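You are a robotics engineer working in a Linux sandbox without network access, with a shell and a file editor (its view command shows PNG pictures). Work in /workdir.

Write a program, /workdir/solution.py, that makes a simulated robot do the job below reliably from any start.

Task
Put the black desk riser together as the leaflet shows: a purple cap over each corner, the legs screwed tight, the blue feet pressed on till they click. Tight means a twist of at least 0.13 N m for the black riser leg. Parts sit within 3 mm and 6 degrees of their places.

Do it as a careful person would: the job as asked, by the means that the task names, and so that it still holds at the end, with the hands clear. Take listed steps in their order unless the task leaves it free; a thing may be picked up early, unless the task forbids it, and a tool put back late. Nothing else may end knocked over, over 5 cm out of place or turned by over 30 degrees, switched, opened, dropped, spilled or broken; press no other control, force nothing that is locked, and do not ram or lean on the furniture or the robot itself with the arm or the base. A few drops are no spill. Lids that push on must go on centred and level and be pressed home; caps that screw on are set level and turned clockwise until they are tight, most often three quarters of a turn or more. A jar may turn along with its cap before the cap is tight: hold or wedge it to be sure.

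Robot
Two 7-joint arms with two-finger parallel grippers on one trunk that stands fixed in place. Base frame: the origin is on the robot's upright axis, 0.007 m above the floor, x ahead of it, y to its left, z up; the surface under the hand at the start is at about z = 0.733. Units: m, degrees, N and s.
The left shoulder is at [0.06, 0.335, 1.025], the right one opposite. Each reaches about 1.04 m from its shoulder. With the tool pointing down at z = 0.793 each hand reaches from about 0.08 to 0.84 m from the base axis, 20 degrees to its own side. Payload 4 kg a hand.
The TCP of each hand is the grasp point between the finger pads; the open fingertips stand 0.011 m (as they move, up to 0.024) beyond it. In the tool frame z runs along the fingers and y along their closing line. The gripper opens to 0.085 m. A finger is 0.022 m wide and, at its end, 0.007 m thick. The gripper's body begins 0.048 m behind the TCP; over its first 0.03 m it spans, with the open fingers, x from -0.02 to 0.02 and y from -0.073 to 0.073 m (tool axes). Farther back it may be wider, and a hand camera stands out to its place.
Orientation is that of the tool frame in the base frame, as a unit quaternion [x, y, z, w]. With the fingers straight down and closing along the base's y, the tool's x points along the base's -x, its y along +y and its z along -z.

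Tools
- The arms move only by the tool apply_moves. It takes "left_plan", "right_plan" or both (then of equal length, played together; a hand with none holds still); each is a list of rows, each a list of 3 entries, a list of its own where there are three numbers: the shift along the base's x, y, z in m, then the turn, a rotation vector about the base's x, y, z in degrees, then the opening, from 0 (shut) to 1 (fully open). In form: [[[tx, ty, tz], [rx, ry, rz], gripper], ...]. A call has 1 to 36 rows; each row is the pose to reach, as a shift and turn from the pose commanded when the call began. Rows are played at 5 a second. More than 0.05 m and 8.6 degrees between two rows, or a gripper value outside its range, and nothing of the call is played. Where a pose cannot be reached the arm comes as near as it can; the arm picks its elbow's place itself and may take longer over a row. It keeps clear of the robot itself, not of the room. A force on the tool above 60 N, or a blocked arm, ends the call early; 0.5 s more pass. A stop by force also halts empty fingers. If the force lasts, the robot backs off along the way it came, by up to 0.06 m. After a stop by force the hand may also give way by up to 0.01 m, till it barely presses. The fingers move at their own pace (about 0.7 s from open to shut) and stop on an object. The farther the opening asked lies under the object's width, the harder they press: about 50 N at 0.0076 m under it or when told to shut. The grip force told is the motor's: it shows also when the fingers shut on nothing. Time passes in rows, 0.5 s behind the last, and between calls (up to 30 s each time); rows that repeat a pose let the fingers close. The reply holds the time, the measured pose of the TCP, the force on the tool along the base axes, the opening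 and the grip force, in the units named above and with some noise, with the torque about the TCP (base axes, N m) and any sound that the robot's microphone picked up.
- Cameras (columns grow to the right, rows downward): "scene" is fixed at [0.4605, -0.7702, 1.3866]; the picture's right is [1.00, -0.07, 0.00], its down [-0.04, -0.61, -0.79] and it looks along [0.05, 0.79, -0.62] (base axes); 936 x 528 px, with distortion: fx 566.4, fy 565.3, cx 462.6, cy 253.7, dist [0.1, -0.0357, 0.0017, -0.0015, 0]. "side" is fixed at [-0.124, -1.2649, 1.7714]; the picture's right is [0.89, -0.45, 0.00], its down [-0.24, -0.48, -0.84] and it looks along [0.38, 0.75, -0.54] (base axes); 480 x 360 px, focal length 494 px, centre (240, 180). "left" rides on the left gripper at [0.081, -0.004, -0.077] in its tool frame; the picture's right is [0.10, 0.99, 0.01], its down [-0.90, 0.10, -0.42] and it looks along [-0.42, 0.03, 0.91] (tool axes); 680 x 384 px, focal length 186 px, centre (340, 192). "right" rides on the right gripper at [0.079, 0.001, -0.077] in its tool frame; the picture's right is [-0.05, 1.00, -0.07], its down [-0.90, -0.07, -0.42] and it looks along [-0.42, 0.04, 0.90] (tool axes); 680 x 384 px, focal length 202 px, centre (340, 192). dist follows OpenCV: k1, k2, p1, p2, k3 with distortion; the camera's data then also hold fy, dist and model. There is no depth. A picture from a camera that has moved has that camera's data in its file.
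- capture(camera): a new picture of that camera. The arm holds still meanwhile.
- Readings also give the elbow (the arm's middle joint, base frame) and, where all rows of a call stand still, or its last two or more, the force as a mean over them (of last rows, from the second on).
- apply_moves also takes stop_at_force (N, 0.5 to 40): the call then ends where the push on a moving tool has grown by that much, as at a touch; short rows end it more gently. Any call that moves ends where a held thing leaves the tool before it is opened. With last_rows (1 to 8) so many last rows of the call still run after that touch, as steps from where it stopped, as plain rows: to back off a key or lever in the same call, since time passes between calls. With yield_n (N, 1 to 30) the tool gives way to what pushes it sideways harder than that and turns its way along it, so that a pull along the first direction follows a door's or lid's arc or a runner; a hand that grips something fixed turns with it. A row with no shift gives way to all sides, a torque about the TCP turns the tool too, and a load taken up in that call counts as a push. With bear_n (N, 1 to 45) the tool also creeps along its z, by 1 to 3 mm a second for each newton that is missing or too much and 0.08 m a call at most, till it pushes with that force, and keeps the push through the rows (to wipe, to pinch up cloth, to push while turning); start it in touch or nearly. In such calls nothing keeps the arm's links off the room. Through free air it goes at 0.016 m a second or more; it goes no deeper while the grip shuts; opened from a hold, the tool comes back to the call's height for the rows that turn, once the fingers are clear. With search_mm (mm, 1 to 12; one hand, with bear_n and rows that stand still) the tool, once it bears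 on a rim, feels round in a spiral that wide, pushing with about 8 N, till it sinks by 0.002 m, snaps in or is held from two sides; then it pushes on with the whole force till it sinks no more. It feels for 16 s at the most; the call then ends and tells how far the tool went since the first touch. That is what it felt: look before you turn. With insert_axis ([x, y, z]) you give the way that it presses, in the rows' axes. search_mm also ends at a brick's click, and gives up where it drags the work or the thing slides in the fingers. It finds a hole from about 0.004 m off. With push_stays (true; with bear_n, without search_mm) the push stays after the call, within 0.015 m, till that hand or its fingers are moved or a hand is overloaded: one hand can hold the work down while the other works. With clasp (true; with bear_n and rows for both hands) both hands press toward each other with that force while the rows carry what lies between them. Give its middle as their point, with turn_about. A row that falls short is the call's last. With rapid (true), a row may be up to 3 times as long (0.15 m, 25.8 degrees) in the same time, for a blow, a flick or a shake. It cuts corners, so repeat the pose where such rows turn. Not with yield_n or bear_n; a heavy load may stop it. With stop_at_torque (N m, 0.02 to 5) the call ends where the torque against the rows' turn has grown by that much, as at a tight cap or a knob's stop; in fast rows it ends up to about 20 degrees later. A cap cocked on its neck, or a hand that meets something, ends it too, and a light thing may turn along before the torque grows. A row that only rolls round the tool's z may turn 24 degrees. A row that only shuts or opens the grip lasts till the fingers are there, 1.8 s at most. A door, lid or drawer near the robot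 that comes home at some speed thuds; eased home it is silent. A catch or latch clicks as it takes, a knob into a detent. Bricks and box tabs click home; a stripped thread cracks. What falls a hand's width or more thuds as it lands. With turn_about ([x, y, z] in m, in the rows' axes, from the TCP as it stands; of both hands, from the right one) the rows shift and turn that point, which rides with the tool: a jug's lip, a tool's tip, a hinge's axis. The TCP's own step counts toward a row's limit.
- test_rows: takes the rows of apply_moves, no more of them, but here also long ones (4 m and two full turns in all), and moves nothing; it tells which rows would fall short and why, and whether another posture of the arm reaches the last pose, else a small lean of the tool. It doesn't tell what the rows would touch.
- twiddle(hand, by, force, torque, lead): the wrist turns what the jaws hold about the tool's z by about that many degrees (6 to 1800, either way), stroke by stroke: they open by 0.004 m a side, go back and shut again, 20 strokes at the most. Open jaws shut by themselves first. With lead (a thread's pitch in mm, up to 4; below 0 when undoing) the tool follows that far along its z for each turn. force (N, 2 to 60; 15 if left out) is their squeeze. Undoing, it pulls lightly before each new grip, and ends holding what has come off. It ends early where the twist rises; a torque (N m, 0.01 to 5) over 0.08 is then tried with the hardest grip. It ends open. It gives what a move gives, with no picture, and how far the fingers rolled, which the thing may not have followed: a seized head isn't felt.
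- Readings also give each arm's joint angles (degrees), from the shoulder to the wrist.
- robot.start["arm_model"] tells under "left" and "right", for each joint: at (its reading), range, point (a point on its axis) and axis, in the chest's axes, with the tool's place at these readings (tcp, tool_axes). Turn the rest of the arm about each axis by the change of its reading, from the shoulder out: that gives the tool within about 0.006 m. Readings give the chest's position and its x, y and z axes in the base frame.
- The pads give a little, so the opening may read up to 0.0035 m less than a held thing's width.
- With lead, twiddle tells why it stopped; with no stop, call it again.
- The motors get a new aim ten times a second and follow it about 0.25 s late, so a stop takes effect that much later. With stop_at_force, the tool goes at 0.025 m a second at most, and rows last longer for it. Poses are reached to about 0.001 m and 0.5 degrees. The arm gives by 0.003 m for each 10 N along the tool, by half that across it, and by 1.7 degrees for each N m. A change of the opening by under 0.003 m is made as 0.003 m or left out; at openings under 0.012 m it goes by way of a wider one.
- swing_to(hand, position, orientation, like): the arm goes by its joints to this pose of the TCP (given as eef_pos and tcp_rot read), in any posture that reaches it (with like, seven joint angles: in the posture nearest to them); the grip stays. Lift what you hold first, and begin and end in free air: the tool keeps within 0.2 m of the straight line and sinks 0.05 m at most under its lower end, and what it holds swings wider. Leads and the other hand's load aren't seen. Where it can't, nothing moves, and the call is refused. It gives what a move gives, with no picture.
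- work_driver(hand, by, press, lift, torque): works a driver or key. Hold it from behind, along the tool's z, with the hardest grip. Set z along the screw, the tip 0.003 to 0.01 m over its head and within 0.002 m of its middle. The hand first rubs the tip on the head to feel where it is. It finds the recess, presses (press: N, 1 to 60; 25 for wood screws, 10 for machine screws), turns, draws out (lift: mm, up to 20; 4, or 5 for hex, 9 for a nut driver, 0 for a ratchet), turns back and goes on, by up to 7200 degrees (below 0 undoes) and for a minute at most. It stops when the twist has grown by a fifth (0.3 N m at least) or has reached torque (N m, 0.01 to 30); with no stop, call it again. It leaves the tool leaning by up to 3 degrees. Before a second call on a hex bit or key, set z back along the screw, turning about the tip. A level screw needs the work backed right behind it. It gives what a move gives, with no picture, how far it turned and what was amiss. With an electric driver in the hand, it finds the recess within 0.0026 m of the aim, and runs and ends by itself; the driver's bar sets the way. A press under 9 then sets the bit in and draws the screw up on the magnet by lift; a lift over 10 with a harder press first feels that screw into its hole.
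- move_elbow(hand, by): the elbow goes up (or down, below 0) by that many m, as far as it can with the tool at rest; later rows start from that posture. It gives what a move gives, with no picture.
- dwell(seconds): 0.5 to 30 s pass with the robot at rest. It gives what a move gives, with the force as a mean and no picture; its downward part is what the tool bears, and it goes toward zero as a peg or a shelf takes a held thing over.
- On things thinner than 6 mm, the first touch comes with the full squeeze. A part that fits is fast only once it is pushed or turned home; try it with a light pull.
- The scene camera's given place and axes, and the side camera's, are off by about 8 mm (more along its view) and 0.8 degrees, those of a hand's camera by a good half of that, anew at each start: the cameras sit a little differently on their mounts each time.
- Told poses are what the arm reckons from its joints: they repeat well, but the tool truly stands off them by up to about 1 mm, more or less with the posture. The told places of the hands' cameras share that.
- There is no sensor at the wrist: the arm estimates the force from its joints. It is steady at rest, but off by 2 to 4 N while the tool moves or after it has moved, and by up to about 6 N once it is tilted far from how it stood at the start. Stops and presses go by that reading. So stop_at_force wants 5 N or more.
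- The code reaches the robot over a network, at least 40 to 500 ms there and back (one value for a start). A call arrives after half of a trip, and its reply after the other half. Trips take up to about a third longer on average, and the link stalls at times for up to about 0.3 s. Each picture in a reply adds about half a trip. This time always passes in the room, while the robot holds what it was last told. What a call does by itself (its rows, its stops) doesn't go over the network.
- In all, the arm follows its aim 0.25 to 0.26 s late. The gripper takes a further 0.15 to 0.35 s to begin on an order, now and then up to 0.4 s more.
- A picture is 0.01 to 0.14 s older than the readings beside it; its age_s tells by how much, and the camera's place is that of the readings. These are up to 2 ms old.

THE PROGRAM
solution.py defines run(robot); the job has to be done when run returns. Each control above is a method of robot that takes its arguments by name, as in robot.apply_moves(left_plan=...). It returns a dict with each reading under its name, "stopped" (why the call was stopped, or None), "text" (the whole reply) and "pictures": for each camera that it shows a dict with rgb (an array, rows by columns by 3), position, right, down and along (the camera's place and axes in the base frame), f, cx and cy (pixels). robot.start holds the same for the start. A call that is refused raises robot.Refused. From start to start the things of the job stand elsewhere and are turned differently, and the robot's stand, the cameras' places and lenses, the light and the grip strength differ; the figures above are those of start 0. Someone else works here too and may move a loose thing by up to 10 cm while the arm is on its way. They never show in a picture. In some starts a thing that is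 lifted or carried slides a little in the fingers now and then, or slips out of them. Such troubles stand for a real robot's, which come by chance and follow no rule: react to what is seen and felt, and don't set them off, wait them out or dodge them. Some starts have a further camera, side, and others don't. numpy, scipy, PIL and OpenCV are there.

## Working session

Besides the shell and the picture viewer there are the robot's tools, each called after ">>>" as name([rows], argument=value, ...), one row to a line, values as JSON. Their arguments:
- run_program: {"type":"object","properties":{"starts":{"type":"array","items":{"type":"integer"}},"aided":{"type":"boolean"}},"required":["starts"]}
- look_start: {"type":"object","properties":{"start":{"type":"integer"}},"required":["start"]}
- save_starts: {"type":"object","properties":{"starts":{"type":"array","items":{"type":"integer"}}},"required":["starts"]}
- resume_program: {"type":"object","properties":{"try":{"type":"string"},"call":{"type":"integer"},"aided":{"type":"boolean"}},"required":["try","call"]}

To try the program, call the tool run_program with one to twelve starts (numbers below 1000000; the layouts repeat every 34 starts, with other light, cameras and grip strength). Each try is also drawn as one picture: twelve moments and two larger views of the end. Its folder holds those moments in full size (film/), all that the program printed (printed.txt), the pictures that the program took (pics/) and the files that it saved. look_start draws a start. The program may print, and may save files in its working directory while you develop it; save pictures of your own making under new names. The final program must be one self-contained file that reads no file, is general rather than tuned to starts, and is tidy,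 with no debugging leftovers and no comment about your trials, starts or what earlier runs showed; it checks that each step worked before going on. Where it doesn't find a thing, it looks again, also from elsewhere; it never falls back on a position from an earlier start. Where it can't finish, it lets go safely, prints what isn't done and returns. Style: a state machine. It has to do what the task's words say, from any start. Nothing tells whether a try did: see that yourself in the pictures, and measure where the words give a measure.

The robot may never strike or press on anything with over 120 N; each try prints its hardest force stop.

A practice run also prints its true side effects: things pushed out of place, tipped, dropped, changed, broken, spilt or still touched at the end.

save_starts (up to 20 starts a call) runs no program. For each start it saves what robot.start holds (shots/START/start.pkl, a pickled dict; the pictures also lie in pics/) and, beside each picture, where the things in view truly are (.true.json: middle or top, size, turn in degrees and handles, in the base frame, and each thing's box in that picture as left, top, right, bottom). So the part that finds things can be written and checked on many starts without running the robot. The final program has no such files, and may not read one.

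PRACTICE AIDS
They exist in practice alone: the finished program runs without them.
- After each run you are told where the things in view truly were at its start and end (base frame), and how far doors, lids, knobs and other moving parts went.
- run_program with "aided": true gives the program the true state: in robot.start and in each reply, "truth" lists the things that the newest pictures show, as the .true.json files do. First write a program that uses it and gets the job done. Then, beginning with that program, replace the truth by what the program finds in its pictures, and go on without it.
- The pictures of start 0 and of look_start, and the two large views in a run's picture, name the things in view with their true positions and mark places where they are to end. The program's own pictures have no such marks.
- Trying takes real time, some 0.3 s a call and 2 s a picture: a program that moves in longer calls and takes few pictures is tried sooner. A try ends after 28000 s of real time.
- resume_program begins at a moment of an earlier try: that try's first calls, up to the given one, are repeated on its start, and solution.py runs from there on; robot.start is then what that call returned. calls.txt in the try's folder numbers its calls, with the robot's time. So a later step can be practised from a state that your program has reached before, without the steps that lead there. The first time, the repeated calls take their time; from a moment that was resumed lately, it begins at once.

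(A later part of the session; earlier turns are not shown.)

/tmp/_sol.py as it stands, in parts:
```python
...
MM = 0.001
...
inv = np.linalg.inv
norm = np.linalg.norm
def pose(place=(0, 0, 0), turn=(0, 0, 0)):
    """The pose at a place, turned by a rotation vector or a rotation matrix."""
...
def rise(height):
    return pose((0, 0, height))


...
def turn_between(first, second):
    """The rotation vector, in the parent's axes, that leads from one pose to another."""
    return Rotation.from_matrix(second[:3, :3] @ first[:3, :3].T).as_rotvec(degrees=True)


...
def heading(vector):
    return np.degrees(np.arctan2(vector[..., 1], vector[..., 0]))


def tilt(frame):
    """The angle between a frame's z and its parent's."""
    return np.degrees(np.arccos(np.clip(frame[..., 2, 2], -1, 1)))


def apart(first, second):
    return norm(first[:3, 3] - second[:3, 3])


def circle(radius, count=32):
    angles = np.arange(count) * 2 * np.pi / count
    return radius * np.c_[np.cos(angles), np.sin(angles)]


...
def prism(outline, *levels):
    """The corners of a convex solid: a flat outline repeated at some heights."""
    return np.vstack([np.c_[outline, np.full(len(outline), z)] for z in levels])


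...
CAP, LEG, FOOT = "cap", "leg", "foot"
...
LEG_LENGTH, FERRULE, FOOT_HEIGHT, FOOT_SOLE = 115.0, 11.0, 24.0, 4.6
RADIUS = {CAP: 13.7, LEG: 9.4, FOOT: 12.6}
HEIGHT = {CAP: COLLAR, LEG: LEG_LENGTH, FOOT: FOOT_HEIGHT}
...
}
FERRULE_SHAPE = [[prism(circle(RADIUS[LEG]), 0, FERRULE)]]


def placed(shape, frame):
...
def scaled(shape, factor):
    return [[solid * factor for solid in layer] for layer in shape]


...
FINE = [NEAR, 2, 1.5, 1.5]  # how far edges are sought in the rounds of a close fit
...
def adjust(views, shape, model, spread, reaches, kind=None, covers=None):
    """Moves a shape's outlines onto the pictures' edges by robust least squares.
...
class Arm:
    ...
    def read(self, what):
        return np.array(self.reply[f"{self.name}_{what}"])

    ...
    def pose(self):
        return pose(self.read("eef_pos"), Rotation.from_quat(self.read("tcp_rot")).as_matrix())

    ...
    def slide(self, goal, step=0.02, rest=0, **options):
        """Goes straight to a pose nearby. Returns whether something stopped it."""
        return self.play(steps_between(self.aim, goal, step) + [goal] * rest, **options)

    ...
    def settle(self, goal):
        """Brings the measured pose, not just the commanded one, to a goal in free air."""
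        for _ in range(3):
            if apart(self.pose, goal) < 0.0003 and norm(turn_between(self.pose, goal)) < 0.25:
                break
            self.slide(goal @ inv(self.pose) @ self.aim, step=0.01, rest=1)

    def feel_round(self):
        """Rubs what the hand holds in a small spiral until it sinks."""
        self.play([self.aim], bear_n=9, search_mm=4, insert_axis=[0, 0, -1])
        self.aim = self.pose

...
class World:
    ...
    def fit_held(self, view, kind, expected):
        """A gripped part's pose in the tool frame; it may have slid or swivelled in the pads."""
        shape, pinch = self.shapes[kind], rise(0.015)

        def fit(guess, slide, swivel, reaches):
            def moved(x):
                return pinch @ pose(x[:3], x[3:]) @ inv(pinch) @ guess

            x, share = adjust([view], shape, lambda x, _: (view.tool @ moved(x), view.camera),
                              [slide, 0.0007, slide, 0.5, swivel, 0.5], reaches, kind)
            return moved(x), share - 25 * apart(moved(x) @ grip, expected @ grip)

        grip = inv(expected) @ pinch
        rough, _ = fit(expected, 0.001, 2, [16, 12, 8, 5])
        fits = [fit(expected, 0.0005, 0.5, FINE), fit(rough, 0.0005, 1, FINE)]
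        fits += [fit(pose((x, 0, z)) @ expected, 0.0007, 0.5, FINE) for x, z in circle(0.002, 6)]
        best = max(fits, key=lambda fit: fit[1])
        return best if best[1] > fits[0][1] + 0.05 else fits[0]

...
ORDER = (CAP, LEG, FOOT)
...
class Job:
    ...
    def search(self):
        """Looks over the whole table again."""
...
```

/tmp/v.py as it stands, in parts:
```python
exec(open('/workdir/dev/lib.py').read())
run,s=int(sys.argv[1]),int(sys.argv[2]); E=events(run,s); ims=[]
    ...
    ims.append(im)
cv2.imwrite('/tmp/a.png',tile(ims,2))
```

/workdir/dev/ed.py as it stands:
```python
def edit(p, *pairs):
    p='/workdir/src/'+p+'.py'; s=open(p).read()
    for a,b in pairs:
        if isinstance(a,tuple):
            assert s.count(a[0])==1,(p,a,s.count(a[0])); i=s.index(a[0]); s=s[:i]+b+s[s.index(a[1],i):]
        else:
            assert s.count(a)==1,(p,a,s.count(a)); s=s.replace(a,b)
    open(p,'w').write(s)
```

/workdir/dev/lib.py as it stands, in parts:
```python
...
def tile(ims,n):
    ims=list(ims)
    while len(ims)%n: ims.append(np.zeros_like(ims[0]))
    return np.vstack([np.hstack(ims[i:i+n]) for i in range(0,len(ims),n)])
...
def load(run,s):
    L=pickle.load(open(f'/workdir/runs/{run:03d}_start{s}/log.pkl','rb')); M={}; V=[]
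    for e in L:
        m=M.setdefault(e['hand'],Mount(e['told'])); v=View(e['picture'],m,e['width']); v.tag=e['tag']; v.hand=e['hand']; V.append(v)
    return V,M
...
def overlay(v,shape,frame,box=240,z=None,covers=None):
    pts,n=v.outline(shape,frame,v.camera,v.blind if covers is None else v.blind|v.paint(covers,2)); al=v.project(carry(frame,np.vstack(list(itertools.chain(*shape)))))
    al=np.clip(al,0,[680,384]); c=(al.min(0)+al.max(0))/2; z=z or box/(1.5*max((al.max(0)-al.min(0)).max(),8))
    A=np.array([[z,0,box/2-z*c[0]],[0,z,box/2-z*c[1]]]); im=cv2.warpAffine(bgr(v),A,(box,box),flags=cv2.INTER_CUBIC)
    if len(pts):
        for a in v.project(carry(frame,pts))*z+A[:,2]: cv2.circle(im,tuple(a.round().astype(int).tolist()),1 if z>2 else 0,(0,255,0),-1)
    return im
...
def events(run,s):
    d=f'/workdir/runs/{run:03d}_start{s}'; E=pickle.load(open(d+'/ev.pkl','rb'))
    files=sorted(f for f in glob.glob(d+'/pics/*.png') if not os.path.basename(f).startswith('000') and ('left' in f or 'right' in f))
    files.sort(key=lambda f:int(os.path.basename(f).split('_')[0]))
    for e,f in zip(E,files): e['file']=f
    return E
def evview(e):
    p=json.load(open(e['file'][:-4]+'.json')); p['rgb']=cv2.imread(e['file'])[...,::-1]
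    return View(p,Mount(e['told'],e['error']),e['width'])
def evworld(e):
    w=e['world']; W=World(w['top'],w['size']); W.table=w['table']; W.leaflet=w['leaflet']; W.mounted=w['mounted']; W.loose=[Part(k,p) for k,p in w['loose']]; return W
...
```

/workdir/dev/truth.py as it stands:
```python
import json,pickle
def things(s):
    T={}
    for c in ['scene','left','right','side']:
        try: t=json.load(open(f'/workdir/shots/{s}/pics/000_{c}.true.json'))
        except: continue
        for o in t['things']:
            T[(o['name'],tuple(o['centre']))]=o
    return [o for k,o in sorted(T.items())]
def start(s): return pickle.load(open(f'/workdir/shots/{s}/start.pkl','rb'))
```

```bash
cd /workdir && cat > /tmp/h1.py <<'E'
exec(open('/workdir/dev/lib.py').read())
E=events(23,1051); ims=[]
for e in E:
    if 575<e['call']<=600 or 700<e['call']<=721 or 753<e['call']<771:
        v=evview(e); W=evworld(e)
        fr=(v.tool@e['held']) if e['held'] is not None else e['part'][1]
        im=overlay(v,W.shapes[FOOT],fr,box=200); cv2.putText(im,'%d %s'%(e['call'],e['state']),(2,12),0,.45,(0,255,255)); ims.append(im)
cv2.imwrite('/tmp/a.png',tile(ims,6))
E
python3 /tmp/h1.py; cat dev/v.py
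```

```text
exec(open('/workdir/dev/lib.py').read())
run,s=int(sys.argv[1]),int(sys.argv[2]); E=events(run,s); ims=[]
for c in sys.argv[3:]:
    e=min(E,key=lambda e:abs(e['call']-int(c))); v=evview(e); im=bgr(v); cv2.putText(im,'%d %s %s'%(e['call'],e['state'],e['hand']),(5,16),0,.55,(0,0,255)); 
    if e['held'] is not None:
        W=evworld(e); pts,_=v.outline(W.shapes[e['part'][0]],v.tool@e['held'],v.camera,v.blind)
        for a in v.project(carry(v.tool@e['held'],pts)): cv2.circle(im,tuple(a.round().astype(int).tolist()),0,(0,255,0),-1)
    ims.append(im)
cv2.imwrite('/tmp/a.png',tile(ims,2))
```

View /tmp/a.png

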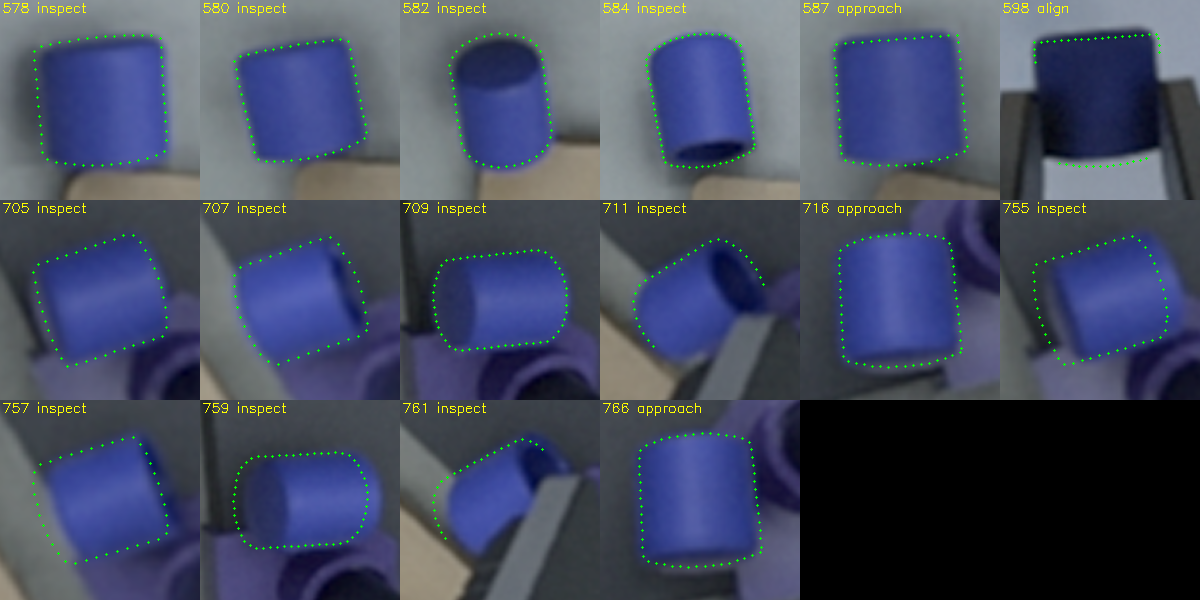

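```bash
cd /workdir && cat > dev/tr.py <<'E'
# tr.py RUN START HAND FROM TO : readings per call
exec(open('/workdir/dev/lib.py').read())
run,s,h,a,b=int(sys.argv[1]),int(sys.argv[2]),sys.argv[3],int(sys.argv[4]),int(sys.argv[5])
np.set_printoptions(precision=1)
for r in pickle.load(open(f'/workdir/runs/{run:03d}_start{s}/trace.pkl','rb')):
    if a<=r['call']<=b:
        R=Rotation.from_quat(r[h+'_tcp_rot']).as_matrix(); k=r['args']; rows=k.get('left_plan') or k.get('right_plan') or []
        print(r['call'],r['state'],r['name'][:6],[x[0] for x in k if 'plan' in x],len(rows),'t%.1f'%r['t'],np.array(r[h+'_eef_pos'])*1000,'lean %.0f yaw %.0f'%(np.degrees(np.arccos(-R[2,2])),heading(R[:,0])),'F',np.array(r[h+'_ft_force']),'w %.1f g %.0f'%(r[h+'_width']*1000,r[h+'_grip_force']),(r['stopped'] or '')[:70])
E
python3 dev/tr.py 23 1051 left 639 646; python3 dev/tr.py 23 1051 left 716 724;  python3 dev/tr.py 23 1051 left 768 775; echo; python3 dev/tr.py 23 1035 left 271 282; python3 dev/tr.py 23 1035 right 271 282;  python3 dev/tr.py 23 1035 right 854 857; grep -n "60 N\|force" runs/023_start1035/dev.txt | cut -c1-200
```

```text
639 insert apply_ ['l'] 1 t1229.2 [459.5 212.2 899.3] lean 66 yaw -79 F [ 0.3 -0.5  3.6] w 24.2 g 63 
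640 recover apply_ ['l'] 3 t1230.5 [459.7 211.9 955.1] lean 66 yaw -79 F [ 0.1 -0.4  2.8] w 24.2 g 62 
641 recover apply_ ['l'] 9 t1233.1 [490.9 229.4 994.4] lean 30 yaw -47 F [-1.  -0.5  2.3] w 24.2 g 62 
642 recover apply_ ['l'] 8 t1235.4 [522.7 247.9 994. ] lean 15 yaw -23 F [-0.5  0.4  2.8] w 24.2 g 62 
643 recover apply_ ['l'] 2 t1236.5 [522.7 247.7 993.8] lean 15 yaw -23 F [-0.5  0.3  2.8] w 24.2 g 62 
645 carry apply_ ['l'] 8 t1238.3 [550.6 355.4 993.6] lean 15 yaw -7 F [-1.3  0.7  0.8] w 0.0 g 51 stopped in row 4 (left hand): the held thing left the tool; the comman
646 recover apply_ ['l'] 1 t1239.2 [550.7 355.4 993.5] lean 15 yaw -7 F [0.  0.3 1.8] w 0.0 g 51 
717 approach apply_ ['l'] 2 t1357.1 [494.3 279.2 810.8] lean 51 yaw -72 F [0.3 0.2 3.5] w 39.4 g 0 
718 approach apply_ ['l'] 2 t1358.3 [495.  279.2 810.2] lean 50 yaw -72 F [0.5 0.9 3.3] w 39.4 g 0 
719 approach apply_ ['l'] 2 t1359.4 [494.8 278.5 811.1] lean 51 yaw -72 F [0.7 1.7 2.4] w 39.4 g 0 
720 approach apply_ ['l'] 7 t1362.3 [485.6 278.8 778. ] lean 51 yaw -72 F [1.  1.4 5. ] w 39.4 g 0 
721 pick_up apply_ ['l'] 1 t1364.2 [486.1 279.6 779.1] lean 51 yaw -72 F [0.9 2.5 6.3] w 0.0 g 53 
722 recover apply_ ['l'] 1 t1365.1 [486.8 280.2 779.1] lean 51 yaw -72 F [-0.6  1.   2.8] w 0.0 g 47 
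723 recover apply_ ['l'] 1 t1366.4 [486.9 280.4 779.9] lean 51 yaw -72 F [0.1 0.4 2.2] w 14.0 g 0 
724 recover apply_ ['l'] 3 t1367.8 [486.  280.5 834.3] lean 51 yaw -72 F [1.4 0.6 3.1] w 14.0 g 0 
768 approach apply_ ['l'] 2 t1435.2 [492.4 276.2 810.4] lean 51 yaw -70 F [-0.3  0.6  2.3] w 38.6 g 0 
769 approach apply_ ['l'] 2 t1436.3 [492.2 276.3 810.2] lean 51 yaw -69 F [0.  0.8 3.3] w 38.6 g 0 
770 approach apply_ ['l'] 7 t1438.4 [483.2 275.6 775.8] lean 51 yaw -69 F [-0.7  0.9  4.9] w 38.6 g 0 
771 pick_up apply_ ['l'] 1 t1440.3 [483.5 276.4 776.5] lean 51 yaw -69 F [0.2 1.5 5. ] w 0.0 g 52 
772 recover apply_ ['l'] 1 t1441.5 [484.  276.9 776.6] lean 51 yaw -69 F [-0.8  0.3  3.2] w 0.0 g 51 stopped in row 1 (left hand): the held thing left the tool; the comman
773 recover apply_ ['l'] 1 t1442.8 [484.  276.9 776.6] lean 51 yaw -69 F [-0.9  0.3  3.2] w 14.0 g 0 
774 recover apply_ ['l'] 3 t1444.2 [483.9 277.2 831.3] lean 51 yaw -69 F [ 0.  -0.3  3. ] w 14.0 g 0 
775 recover move_e [] 0 t1445.6 [484.  277.  831.4] lean 51 yaw -69 F [-0.7  0.4  2.6] w 14.0 g 0 

271 try_leg apply_ ['r'] 1 t475.9 [460.1 -51.1 773.3] lean 20 yaw -172 F [ 1.3 -1.  -0.7] w 27.6 g 18 
272 try_leg apply_ ['r'] 1 t477.2 [460.  -50.9 773.3] lean 20 yaw -172 F [ 0.8 -0.4 -1.2] w 27.6 g 18 
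273 leave_leg apply_ ['l'] 1 t478.1 [459.9 -50.8 773.3] lean 20 yaw -172 F [ 2.1 -1.8 -2.6] w 27.6 g 19 
274 leave_leg apply_ ['l'] 1 t479.3 [460.4 -50.  773.3] lean 20 yaw -172 F [ 0.8  0.3 -1.4] w 41.6 g 0 
275 leave_leg apply_ ['l'] 3 t480.6 [460.3 -49.8 828.3] lean 20 yaw -172 F [ 1.1 -0.3 -0.4] w 41.6 g 0 
276 leave_leg apply_ ['r'] 1 t481.5 [460.3 -50.3 828. ] lean 20 yaw -172 F [ 1.5 -0.7 -0.4] w 41.6 g 0 
277 leave_leg apply_ ['r'] 3 t482.7 [460.2 -50.3 828.1] lean 20 yaw -172 F [ 1.4 -0.6 -0.4] w 41.6 g 0 
278 leave_leg apply_ ['l'] 12 t483.8 [460.3 -49.7 891.5] lean 20 yaw -172 F [ 0.4  1.  -2.5] w 41.6 g 0 
279 recover apply_ ['l'] 1 t484.9 [460.3 -49.9 890.8] lean 20 yaw -172 F [ 0.3  0.9 -2.6] w 41.6 g 0 
280 recover apply_ ['l'] 3 t485.7 [460.4 -49.9 890.9] lean 20 yaw -172 F [ 0.3  1.  -2.6] w 41.6 g 0 
281 recover apply_ ['r'] 1 t486.6 [460.4 -50.  890.9] lean 20 yaw -172 F [ 0.4  0.9 -2.7] w 41.6 g 0 
282 recover apply_ ['r'] 3 t487.8 [460.4 -50.  890.9] lean 20 yaw -172 F [ 0.4  0.9 -2.6] w 41.6 g 0 
271 try_leg apply_ ['r'] 1 t475.9 [ 637.5 -268.4  843.3] lean 1 yaw -105 F [ 0.6 -2.4  1.2] w 18.4 g 18 
272 try_leg apply_ ['r'] 1 t477.2 [ 637.2 -267.5  843.1] lean 0 yaw -106 F [ 0.1 -1.4  0.3] w 27.6 g 0 
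273 leave_leg apply_ ['l'] 1 t478.1 [ 637.3 -267.6  843.1] lean 0 yaw -106 F [ 0.1 -1.4  0.2] w 27.6 g 0 
274 leave_leg apply_ ['l'] 1 t479.3 [ 637.3 -267.6  843.1] lean 0 yaw -106 F [ 0.  -1.5  0.2] w 27.6 g 0 
275 leave_leg apply_ ['l'] 3 t480.6 [ 637.3 -267.6  843.1] lean 0 yaw -106 F [-0.1 -1.3  0.1] w 27.6 g 0 
276 leave_leg apply_ ['r'] 1 t481.5 [ 637.4 -267.4  843.3] lean 1 yaw -106 F [ 0.4 -2.2  0.4] w 27.6 g 0 
277 leave_leg apply_ ['r'] 3 t482.7 [ 637.3 -267.8  898.2] lean 1 yaw -106 F [-0.6 -1.1 -0.8] w 27.6 g 0 
278 leave_leg apply_ ['l'] 12 t483.8 [ 637.3 -267.9  897.8] lean 1 yaw -106 F [-1.  -1.6 -0.7] w 27.6 g 0 
279 recover apply_ ['l'] 1 t484.9 [ 637.3 -267.9  897.8] lean 1 yaw -106 F [-1.  -1.6 -0.8] w 27.6 g 0 
280 recover apply_ ['l'] 3 t485.7 [ 637.3 -267.9  897.8] lean 1 yaw -106 F [-1.  -1.5 -0.7] w 27.6 g 0 
281 recover apply_ ['r'] 1 t486.6 [ 637.4 -267.9  898. ] lean 1 yaw -106 F [-0.9 -0.7  0.1] w 27.6 g 0 
282 recover apply_ ['r'] 3 t487.8 [ 637.5 -268.3  953.1] lean 1 yaw -106 F [ 0.7 -3.1 -0.4] w 27.6 g 0 
854 approach apply_ ['r'] 7 t1564.7 [ 660.8 -444.9  768. ] lean 10 yaw -120 F [-0.9 -0.1  1.7] w 38.4 g 0 
855 pick_up apply_ ['r'] 1 t1566.0 [ 660.8 -444.9  768.3] lean 10 yaw -120 F [-1.1 -0.2  1.9] w 24.0 g 51 
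856 pick_up apply_ ['r'] 3 t1567.3 [ 660.7 -444.8  803.6] lean 10 yaw -120 F [-0.9 -1.1 -0.1] w 24.0 g 51 
857 carry apply_ ['r'] 11 t1570.1 [ 619.9 -407.5  929.7] lean 6 yaw -88 F [-1.5 -0.8 -0.2] w 0.0 g 41 stopped in row 10 (right hand): the held thing left the tool; the comm
216:      ! apply_moves ['stopped in row 2 (right hand): the force on the tool passed its limit at 64 N (the readings are from after the stop); the commanded pose is now the measured one']
```

```bash
cd /workdir && sed -n '196,222p;262,285p' runs/023_start1035/dev.txt | grep -v "^      elbow" | cut -c1-220; python3 dev/v.py 23 1035 420 428 442 456
```

```text
verify leg call 399 t 708 real 961
    top moved [-0.   0.6 -0. ] -0.7
    refine 1 q0.78 [ 0.5 -0.5  0.5] 
    seat 
choose leg call 404 t 716 real 966
inspect leg call 404 t 716 real 966
    recognise q0.92 [ 462.  -490.9  739.2] tilt 0 
    plan 0.0 right corner 3 pitch 0 pick [454.2  -0.   43.2  21.2] place [463.4  -0.   45.   30.6]
approach leg call 412 t 730 real 976
    refine 1 q0.98 [-0.6  0.3 -0.8] 
    refine 3 q0.92 [0.1 0.3 0.1] 
pick_up leg call 417 t 738 real 982
    width 18.0 of 18.2 50.8 [-10.3  26.2  16.5 102.4  -9.   52.6  30.7]
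carry leg call 419 t 741 real 985
align leg call 420 t 744 real 989
    held q0.64 [ 0.1 -0.8  0. ] [ 0.4  0.  -0. ] 
    top moved [0.9 0.6 0.1] 0.0
insert leg call 424 t 748 real 998
      ! apply_moves ['stopped in row 2 (right hand): the force on the tool passed its limit at 64 N (the readings are from after the stop); the commanded pose is now the measured one']
      ! apply_moves ['the right tool went since the first touch: [0.0003, 0.0002, -0.0001]']
    felt gap 27.4 -> 27.2 off [2.3 0.2] dt 17
    gap 32.2 off [3.5 2. ] F [-1.6 -0.7 -0.3]
align leg call 427 t 767 real 1044
    held q0.66 [-0.1 -0.2  0. ] [ 0.1 -0.  -0. ] 
    top moved [ 1.3 -1.3  0. ] -0.6
set_down leg call 472 t 897 real 1332
inspect leg call 476 t 902 real 1341
    recognise q0.47 [ 502.2 -175.2  763.2] tilt 0 
lose_part leg call 481 t 908 real 1346
search leg call 481 t 908 real 1346
    stock leg [ 506.7 -526.6  737.7] q0.92 tilt 0
    stock leg [ 502.4 -175.7  741.7] q0.72 tilt 0
    stock foot [ 357.8 -216.1  730.6] q0.97 tilt 0
    stock foot [ 662.1 -442.6  731. ] q0.96 tilt 0
    stock foot [441.9 175.3 730.2] q0.94 tilt 0
    stock foot [793.5  54.3 729.1] q0.89 tilt 0
choose leg call 500 t 936 real 1368
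inspect leg call 500 t 936 real 1368
    recognise q0.82 [ 502.6 -175.5  739.2] tilt 0 
    plan -0.0 right corner 1 pitch 0 pick [491.   -0.   47.2 -19.5] place [638.7  -0.   67.5 -21.1]
approach leg call 508 t 953 real 1380
    refine 1 q0.86 [-0.6 -0.1  1.9] 
    refine 3 q0.77 [-0.  -0.1  0.2] 
pick_up leg call 514 t 962 real 1387
    width 18.0 of 18.2 50.5 [ 18.7  30.2  -0.2  94.4  -0.3  55.7 -18.6]
carry leg call 516 t 966 real 1391
align leg call 517 t 968 real 1394
    held q0.85 [-0.9 -1.1 -1.6] [ 0.3  0.  -0. ] 
```

View /tmp/a.png

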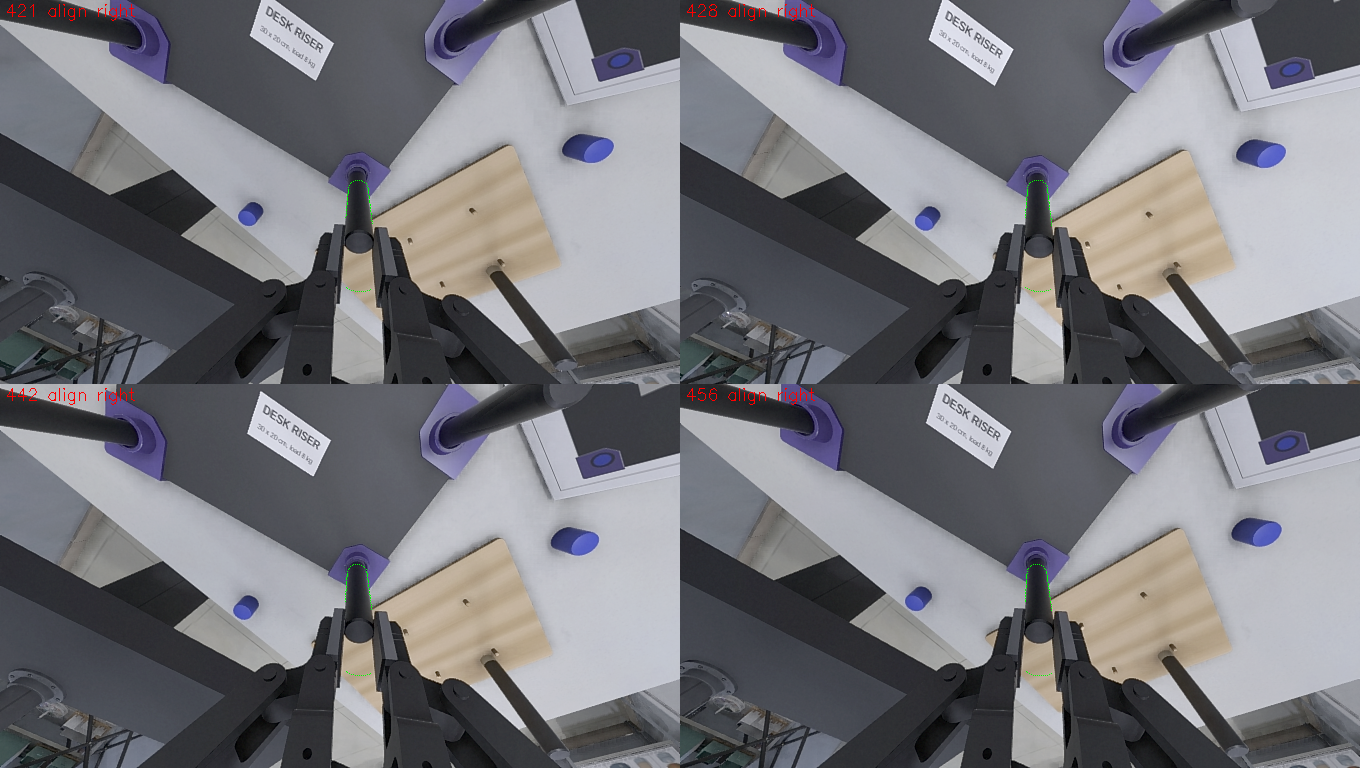

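```bash
cd /workdir; python3 dev/tr.py 23 1035 right 417 425; cat > /tmp/slips.py <<'E'
import glob,re
for f in sorted(glob.glob('/workdir/runs/0*/dev.txt')):
    L=open(f).read().split('\n'); n=f.split('/')[-2]
    if n[:3]=='020': continue
    for i,l in enumerate(L):
        if 'TROUBLE' in l and ('left the tool' in l or 'not between' in l):
            st=[x for x in L[:i] if re.match('[a-z]',x)][-1].split()
            rec=[x for x in L[:i] if 'recognise' in x][-1]
            kind=st[1]
            before=[x for x in L[:i] if 'stock '+kind in x]
            j=next((k for k in range(i,len(L)) if 'stock' in L[k]),None); new=[]
            def xy(x): return [float(a) for a in re.search(r'\[(.*?)\]',x).group(1).split()]
            while j and 'stock' in L[j]:
                if 'stock '+kind in L[j] and all(abs(xy(L[j])[0]-xy(b)[0])+abs(xy(L[j])[1]-xy(b)[1])>4 for b in before): new.append('%s %s'%([round(a) for a in xy(L[j])],L[j].split('q')[-1]))
                j+=1
            print(n,st[0],kind,'from',[round(a) for a in xy(rec)],'->',new, 'thud'*('thud' in L[i-1]))
E
python3 /tmp/slips.py; cat dev/drop.py | head -50
```

```text
417 approach apply_ ['r'] 11 t738.0 [ 462.1 -491.   845.3] lean 0 yaw 0 F [-0.7 -1.5  1.1] w 32.4 g 0 
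418 pick_up apply_ ['r'] 1 t739.5 [ 462.  -491.   845.2] lean 0 yaw 0 F [-0.6 -1.6  1.1] w 18.0 g 51 
419 pick_up apply_ ['r'] 5 t741.1 [ 461.6 -491.   900.5] lean 0 yaw 0 F [ 0.5 -1.4 -0.9] w 18.0 g 51 
420 carry apply_ ['r'] 10 t743.8 [ 496.8 -284.4  885.9] lean 0 yaw 37 F [-0.3 -1.7  0.2] w 18.0 g 51 
422 align apply_ ['r'] 3 t745.4 [ 497.7 -283.7  881.2] lean 0 yaw 37 F [-4.6 -1.2 20.6] w 18.0 g 51 
423 align apply_ ['r'] 3 t746.7 [ 497.8 -283.6  881. ] lean 1 yaw 37 F [-12.1  -1.3  40.1] w 18.0 g 50 
424 align apply_ ['r'] 3 t748.0 [ 498.3 -283.5  878.1] lean 1 yaw 37 F [-15.1  -1.5  53.9] w 18.0 g 51 
425 insert apply_ ['r'] 12 t749.0 [ 498.9 -283.9  878.4] lean 1 yaw 37 F [-3.9 -1.6  6.6] w 18.0 g 51 stopped in row 2 (right hand): the force on the tool passed its limit 
016_start12 screw leg from [806, -137, 738] -> [] 
016_start3 carry foot from [556, -458, 756] -> ['[584, -313, 758] 0.90 tilt 0'] thud
017_start12 try_leg leg from [849, -224, 738] -> [] 
017_start12 try_leg leg from [849, -224, 738] -> [] 
017_start12 try_leg leg from [849, -224, 738] -> [] 
017_start12 try_leg leg from [849, -224, 738] -> [] 
017_start12 try_leg leg from [849, -224, 738] -> [] 
017_start12 try_leg leg from [849, -224, 738] -> [] 
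017_start12 try_leg leg from [849, -224, 738] -> [] 
018_start13 carry cap from [582, -53, 768] -> ['[655, -144, 770] 0.91 tilt 3'] 
018_start19 carry cap from [686, 647, 752] -> ['[657, 231, 766] 0.86 tilt 4'] 
018_start19 carry cap from [658, 231, 764] -> ['[526, 287, 754] 0.87 tilt 2'] 
018_start2 carry foot from [702, 363, 755] -> ['[554, -76, 760] 0.78 tilt 0'] thud
018_start26 carry leg from [780, -215, 746] -> ['[768, -148, 744] 0.95 tilt 0', '[796, -308, 744] 0.91 tilt 0'] thud
018_start29 pick_up cap from [712, 288, 764] -> ['[704, 276, 761] 0.88 tilt 21'] 
018_start31 carry leg from [721, -224, 740] -> [] thud
022_start20 carry cap from [537, 248, 754] -> ['[540, 259, 744] 0.92 tilt 30'] 
022_start26 pick_up leg from [931, -129, 746] -> ['[930, -117, 746] 0.83 tilt 89'] 
022_start30 carry cap from [478, 441, 749] -> ['[470, 378, 752] 0.90 tilt 10'] 
022_start30 carry leg from [572, -236, 745] -> ['[599, -208, 745] 0.95 tilt 0'] 
022_start33 carry leg from [557, -53, 740] -> ['[595, 1, 739] 0.95 tilt 0'] 
022_start33 carry foot from [452, 600, 738] -> ['[454, 474, 739] 0.88 tilt 0'] thud
022_start8 insert cap from [466, 258, 759] -> ['[532, 50, 751] 0.89 tilt 3'] 
022_start8 carry cap from [579, -59, 760] -> ['[640, -114, 758] 0.77 tilt 22'] 
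023_start1025 carry foot from [613, -555, 736] -> ['[559, -137, 747] 0.84 tilt 0'] thud
023_start1034 carry cap from [378, 25, 757] -> ['[439, -102, 758] 0.87 tilt 2'] 
023_start1035 carry leg from [507, -524, 739] -> ['[501, -408, 739] 0.96 tilt 0'] 
023_start1035 carry foot from [662, -443, 730] -> [] thud
023_start1051 carry foot from [616, 550, 745] -> ['[480, 262, 757] 0.80 tilt 90'] thud
023_start1051 pick_up foot from [480, 262, 757] -> [] 
023_start1051 pick_up foot from [479, 259, 757] -> [] 

# ---- practice only: let go of the part in mid-carry
_D = dict(left=None); _rng = np.random.default_rng()
_play = Arm.play
def play(a, path, **k):
    if _D['left'] is None or _S['state'] != 'carry': return _play(a, path, **k)
    if _D['left'] >= len(path):
        _D['left'] -= len(path); return _play(a, path, **k)
    n = _D['left']; _D['left'] = None; path = (list(path) + [path[-1]] * 4)[:n + 4]; w = float(a.read('width')) + 0.012
    rows = [[(t[:3, 3] - a.aim[:3, 3]).tolist(), turn_between(a.aim, t).tolist(), (w / FULL_OPENING) * (i >= n)] for i, t in enumerate(path)]
    a.reply = a.robot.apply_moves(**{a.name + '_plan': rows}); a.aim = a.pose; a.opening = w
    L('   DROPPED at', a.pose[:3, 3] * 1000)
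    raise Trouble('dropped on purpose')
Arm.play = play
```

```bash
cd /workdir && cat > /tmp/h2.py <<'E'
exec(open('/workdir/dev/lib.py').read())
from multiprocessing import Pool
def items():
    for d in sorted(glob.glob('/workdir/runs/0*')):
        run,s=int(d.split('/')[-1][:3]),int(d.split('start')[1])
        if run<18 or not os.path.exists(d+'/ev.pkl'): continue
        for e in events(run,s):
            if e['state']=='align' and e['part'][0]==LEG and e['held'] is not None: yield run,s,e
SL=np.arange(-30,10,3)
def one(a):
    run,s,e=a; W=evworld(e); v=evview(e); out=[]
    for shape in (W.shapes[LEG], W.shapes[LEG]+[[prism(circle(RADIUS[LEG]),LEG_LENGTH)*W.size]]):
        r=[]
        for d in SL:
            g=e['held']@rise(d*MM); pinch=rise(.015)
            mv=lambda x: pinch@pose(x[:3],x[3:])@inv(pinch)@g
            x,sh=adjust([v],shape,lambda x,_:(v.tool@mv(x),v.camera),[.0007,.0007,.0007,.5,.5,.5],FINE,LEG)
            r.append((sh,(inv(e['held'])@mv(x))[2,3]*1000))
        r=np.array(r); near=np.abs(r[:,1])<5
        out.append((r[near,0].max(),r[~near,0].max(),r[~near][r[~near,0].argmax(),1]))
    return '%d/%d@%d p%.0f'%(run,s,e['call'],180-tilt(e['held'])),out
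cv2.setNumThreads(1)
with Pool(2) as P: R=P.map(one,list(items()))
for k in (0,1):
    m=np.array([r[1][k][0]-r[1][k][1] for r in R]); print('shape',k,len(R),np.percentile(m,[10,25,50,75]))
    for i in np.argsort(m)[:14]: print('  ',R[i][0],np.round(R[i][1][k],2))
E
python3 /tmp/h2.py; cat dev/plantest.py
```

```text
shape 0 143 [0.0386 0.1061 0.1569 0.2009]
   23/1035@469 p1 [  0.58   0.82 -21.21]
   23/1035@421 p0 [  0.65   0.88 -26.87]
   23/1035@449 p1 [  0.67   0.8  -23.19]
   23/1035@456 p1 [  0.69   0.8  -23.09]
   23/1035@428 p0 [  0.68   0.79 -23.56]
   18/26@591 p50 [ 0.67  0.76 -8.95]
   23/1035@435 p1 [  0.69   0.75 -23.42]
   23/1035@442 p1 [  0.59   0.65 -23.16]
   23/1023@290 p0 [  0.79   0.85 -15.01]
   22/33@262 p10 [  0.73   0.75 -12.  ]
   22/26@249 p50 [0.36 0.37 7.97]
   23/1046@522 p40 [ 1.    0.99 -6.03]
   22/21@184 p0 [0.77 0.76 5.88]
   18/6@462 p30 [ 0.96  0.94 -5.7 ]
shape 1 143 [0.0634 0.1798 0.244  0.3115]
   23/1035@421 p0 [  0.49   0.89 -26.86]
   23/1035@469 p1 [  0.49   0.87 -19.59]
   23/1035@449 p1 [  0.5    0.85 -23.15]
   23/1035@428 p0 [  0.51   0.85 -25.15]
   23/1035@435 p1 [  0.52   0.85 -25.15]
   23/1035@456 p1 [  0.52   0.84 -23.05]
   23/1035@442 p1 [  0.45   0.63 -23.09]
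   22/12@678 p50 [ 0.62  0.7  -5.51]
   22/26@249 p50 [0.37 0.4  7.61]
   23/1023@290 p0 [  0.75   0.75 -15.02]
   18/26@591 p50 [ 0.73  0.73 -8.9 ]
   23/1046@522 p40 [ 1.    0.99 -6.03]
   22/28@607 p50 [ 0.81  0.76 -5.48]
   18/6@462 p30 [ 0.97  0.91 -5.5 ]
exec(open('/workdir/dev/lib.py').read())
import copy
np.set_printoptions(precision=0)
D=pickle.load(open('/workdir/dev/worlds12.pkl','rb')); mode=sys.argv[1]; N=int(sys.argv[2]); rng=np.random.default_rng(1)
kind={'lie':FOOT,'up':FOOT,'own':FOOT,'leg':LEG,'cap':CAP,'capside':CAP,'capok':CAP}[mode]; res=[]; t0=time.time(); np_=0
for s in S12:
  out=[]
  for n in range(N):
    W=evworld(copy.deepcopy(D[s])); arms=arms_for(s); P=Planner(W,arms)
    mine=[p for p in W.loose if p.kind==kind]; rng.shuffle(mine); k=rng.integers(0,4); order=rng.permutation(4)
    if mode=='own':
        mine.sort(key=lambda p:lies(p.pose)); k=3
        if not lies(mine[-1].pose): continue
    W.mounted=[list(ORDER[:ORDER.index(kind)])+([kind] if c in order[:k] else []) for c in range(4)]
    W.loose=[p for p in W.loose if ORDER.index(p.kind)>ORDER.index(kind)]+mine[k:]; p=mine[-1]
    while mode!='own':
        a=rng.uniform(); c=p.pose[:3,3]*a+(1-a)*W.seat(order[3],kind)[:3,3]+rng.normal(0,.05,3); c[2]=W.table
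        if (np.abs((inv(W.top)@pose(c))[:2,3])<np.array(TOP_HALF)*W.size).all(): c[2]=W.top[2,3]
        f=pose(c,(0,0,rng.uniform(0,360)))
        if mode=='up': f=f@rise(24*W.size)@FLIP
        elif mode=='cap': f=f@rise(17*W.size)@FLIP
        elif mode=='capok': f=f@rise(11*W.size)
        elif mode=='capside': f=f@rise(31.6*W.size)@pose(turn=(0,90,0))
        else: f=f@pose((0,0,RADIUS[kind]*W.size),(0,-90,0))@rise(-HEIGHT[kind]/2*W.size)
        pts=carry(f,W.part_points(kind)); ob=W.obstacles(p.pose); ob=ob[ob[:,2]>c[2]+.002]
        if c[0]>.3 and (inv(W.leaflet@pose(turn=(30,0,0)))@pose(c))[1,3]<-.015 and norm(pts[:,None]-ob[None],axis=2).min()>.008: p.pose=f; break
    o=''; ok=False; first=p.pose.copy()
    for step in range(5):
        if p.kind!=CAP and lies(p.pose): p.pose=p.pose@spin(heading(p.pose[2,:2]))
        pl=P.plan(p,list(order[k:]),arms[0]); np_+=1
        if pl is None: o+='NONE'+(str(first[:2,3]*1000)+'%.0f'%heading(first[:3,2]) if step==0 else ''); break
        o+='%s%d/%.0f'%(pl.arm.name[0],round(180-tilt(pl.pick)),pl.cost)
        if pl.corner is not None: ok=True; break
        o+='>'; p.pose=W.top@pl.place
    res.append(ok); out.append(o)
  if out: print(s,'  '.join(out))
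print(np.mean(res),(time.time()-t0)/np_)
```

```bash
cd /workdir && python3 - <<'E'
exec(open('dev/ed.py').read())
edit('b_shapes',("FERRULE_SHAPE = [[prism(circle(RADIUS[LEG]), 0, FERRULE)]]\n","FERRULE_SHAPE = [[prism(circle(RADIUS[LEG]), 0, FERRULE)]]\nLEG_END_SHAPE = [[prism(circle(RADIUS[LEG]), LEG_LENGTH)]]\n"))
edit('e_world',
("        shape, pinch = self.shapes[kind], rise(0.015)\n\n        def fit(guess, slide",
'''        shape, pinch = self.shapes[kind], rise(0.015)
        slid = [pose((x, 0, z)) @ expected for x, z in circle(0.002, 6)]
        if kind == LEG:
            shape = shape + scaled(LEG_END_SHAPE, self.size)
            slid += [expected @ rise(-MM * way) for way in range(4, 32, 3)]

        def fit(guess, slide'''),
("share - 25 * apart(moved(x) @ grip, expected @ grip)","share - min(25 * apart(moved(x) @ grip, expected @ grip), 0.13)"),
("        fits += [fit(pose((x, 0, z)) @ expected, 0.0007, 0.5, FINE) for x, z in circle(0.002, 6)]\n","        fits += [fit(guess, 0.0007, 0.5, FINE) for guess in slid]\n"))
edit('d_arm',
(('        """Brings the measured pose, not just','    def feel_round'),
'''        """Brings the measured pose, not just the commanded one, to a goal; a touch ends it."""
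        for _ in range(3):
            there = apart(self.pose, goal) < 0.0003 and norm(turn_between(self.pose, goal)) < 0.25
            if there or self.slide(goal @ inv(self.pose) @ self.aim, 0.005, 1, stop_at_force=10):
                break

'''))
E
cat > dev/heldtest.py <<'E'
# compares fit_held of src with the version in argv[1] on all logged align views
exec(open('/workdir/dev/lib.py').read())
from multiprocessing import Pool
old={}; exec(''.join(open(f).read() for f in sorted(glob.glob(sys.argv[1]+'/*.py'))),old)
def items():
    for d in sorted(glob.glob('/workdir/runs/0*')):
        run,s=int(d.split('/')[-1][:3]),int(d.split('start')[1])
        if run<18 or not os.path.exists(d+'/ev.pkl'): continue
        for e in events(run,s):
            if e['state']=='align' and e['held'] is not None: yield run,s,e
def one(a):
    run,s,e=a; W=evworld(e); v=evview(e); k=e['part'][0]
    n,qn=W.fit_held(v,k,e['held']); o,qo=old['World'].fit_held(W,v,k,e['held']); err=None
    if e['truth']:
        err=[min(norm((v.tool@f@pose(np.array((4.8,4.8,3) if k==CAP else (0,0,HEIGHT[k]/2))*W.size))[:3,3]-t['centre']) for t in e['truth'])*1000 for f in (o,n)]
    return '%d/%d@%d %s p%.0f d%.1f q%.2f>%.2f'%(run,s,e['call'],k,180-tilt(e['held']),apart(n,o)*1000,qo,qn),apart(n,o),err,k
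cv2.setNumThreads(1)
with Pool(2) as P: R=P.map(one,list(items()))
for r in R:
    if r[1]>.0015: print(r[0],r[2] and np.round(r[2],1))
for k in ORDER:
    E=np.array([r[2] for r in R if r[2] and r[3]==k and max(r[2])<30]); print(k,len(E),np.percentile(E,[50,90,100],axis=0).T.round(2))
E
python3 dev/heldtest.py /tmp/src_023
```

```text
18/19@438 leg p20 d2.0 q0.84>0.79 [1.5 1. ]
18/4@173 leg p0 d3.9 q0.90>0.84 [2.1 0.7]
18/6@172 leg p10 d2.5 q0.85>0.80 [1.2 0.9]
22/22@458 leg p20 d2.2 q0.94>0.90 [1.5 1.5]
22/25@233 leg p50 d3.3 q0.93>0.83 [1.6 0.5]
22/26@532 leg p20 d1.8 q0.93>0.80 [1.3 1.1]
22/30@612 leg p20 d3.8 q0.69>0.74 [2.4 2.1]
22/8@499 leg p10 d3.3 q0.95>0.91 [2. 1.]
23/1031@457 leg p10 d3.2 q0.81>0.79 None
23/1035@421 leg p0 d27.4 q0.64>0.75 None
23/1035@428 leg p0 d24.2 q0.66>0.71 None
23/1035@435 leg p1 d24.0 q0.65>0.69 None
23/1035@442 leg p1 d23.7 q0.54>0.50 None
23/1035@449 leg p1 d23.8 q0.67>0.73 None
23/1035@456 leg p1 d23.7 q0.67>0.72 None
23/1035@469 leg p1 d21.2 q0.62>0.74 None
cap 106 [[0.96 2.7  7.96]
 [0.96 2.7  7.96]]
leg 92 [[ 1.47  2.05 11.16]
 [ 1.41  2.02 11.24]]
foot 85 [[1.07 2.05 3.84]
 [1.07 2.05 3.84]]
```

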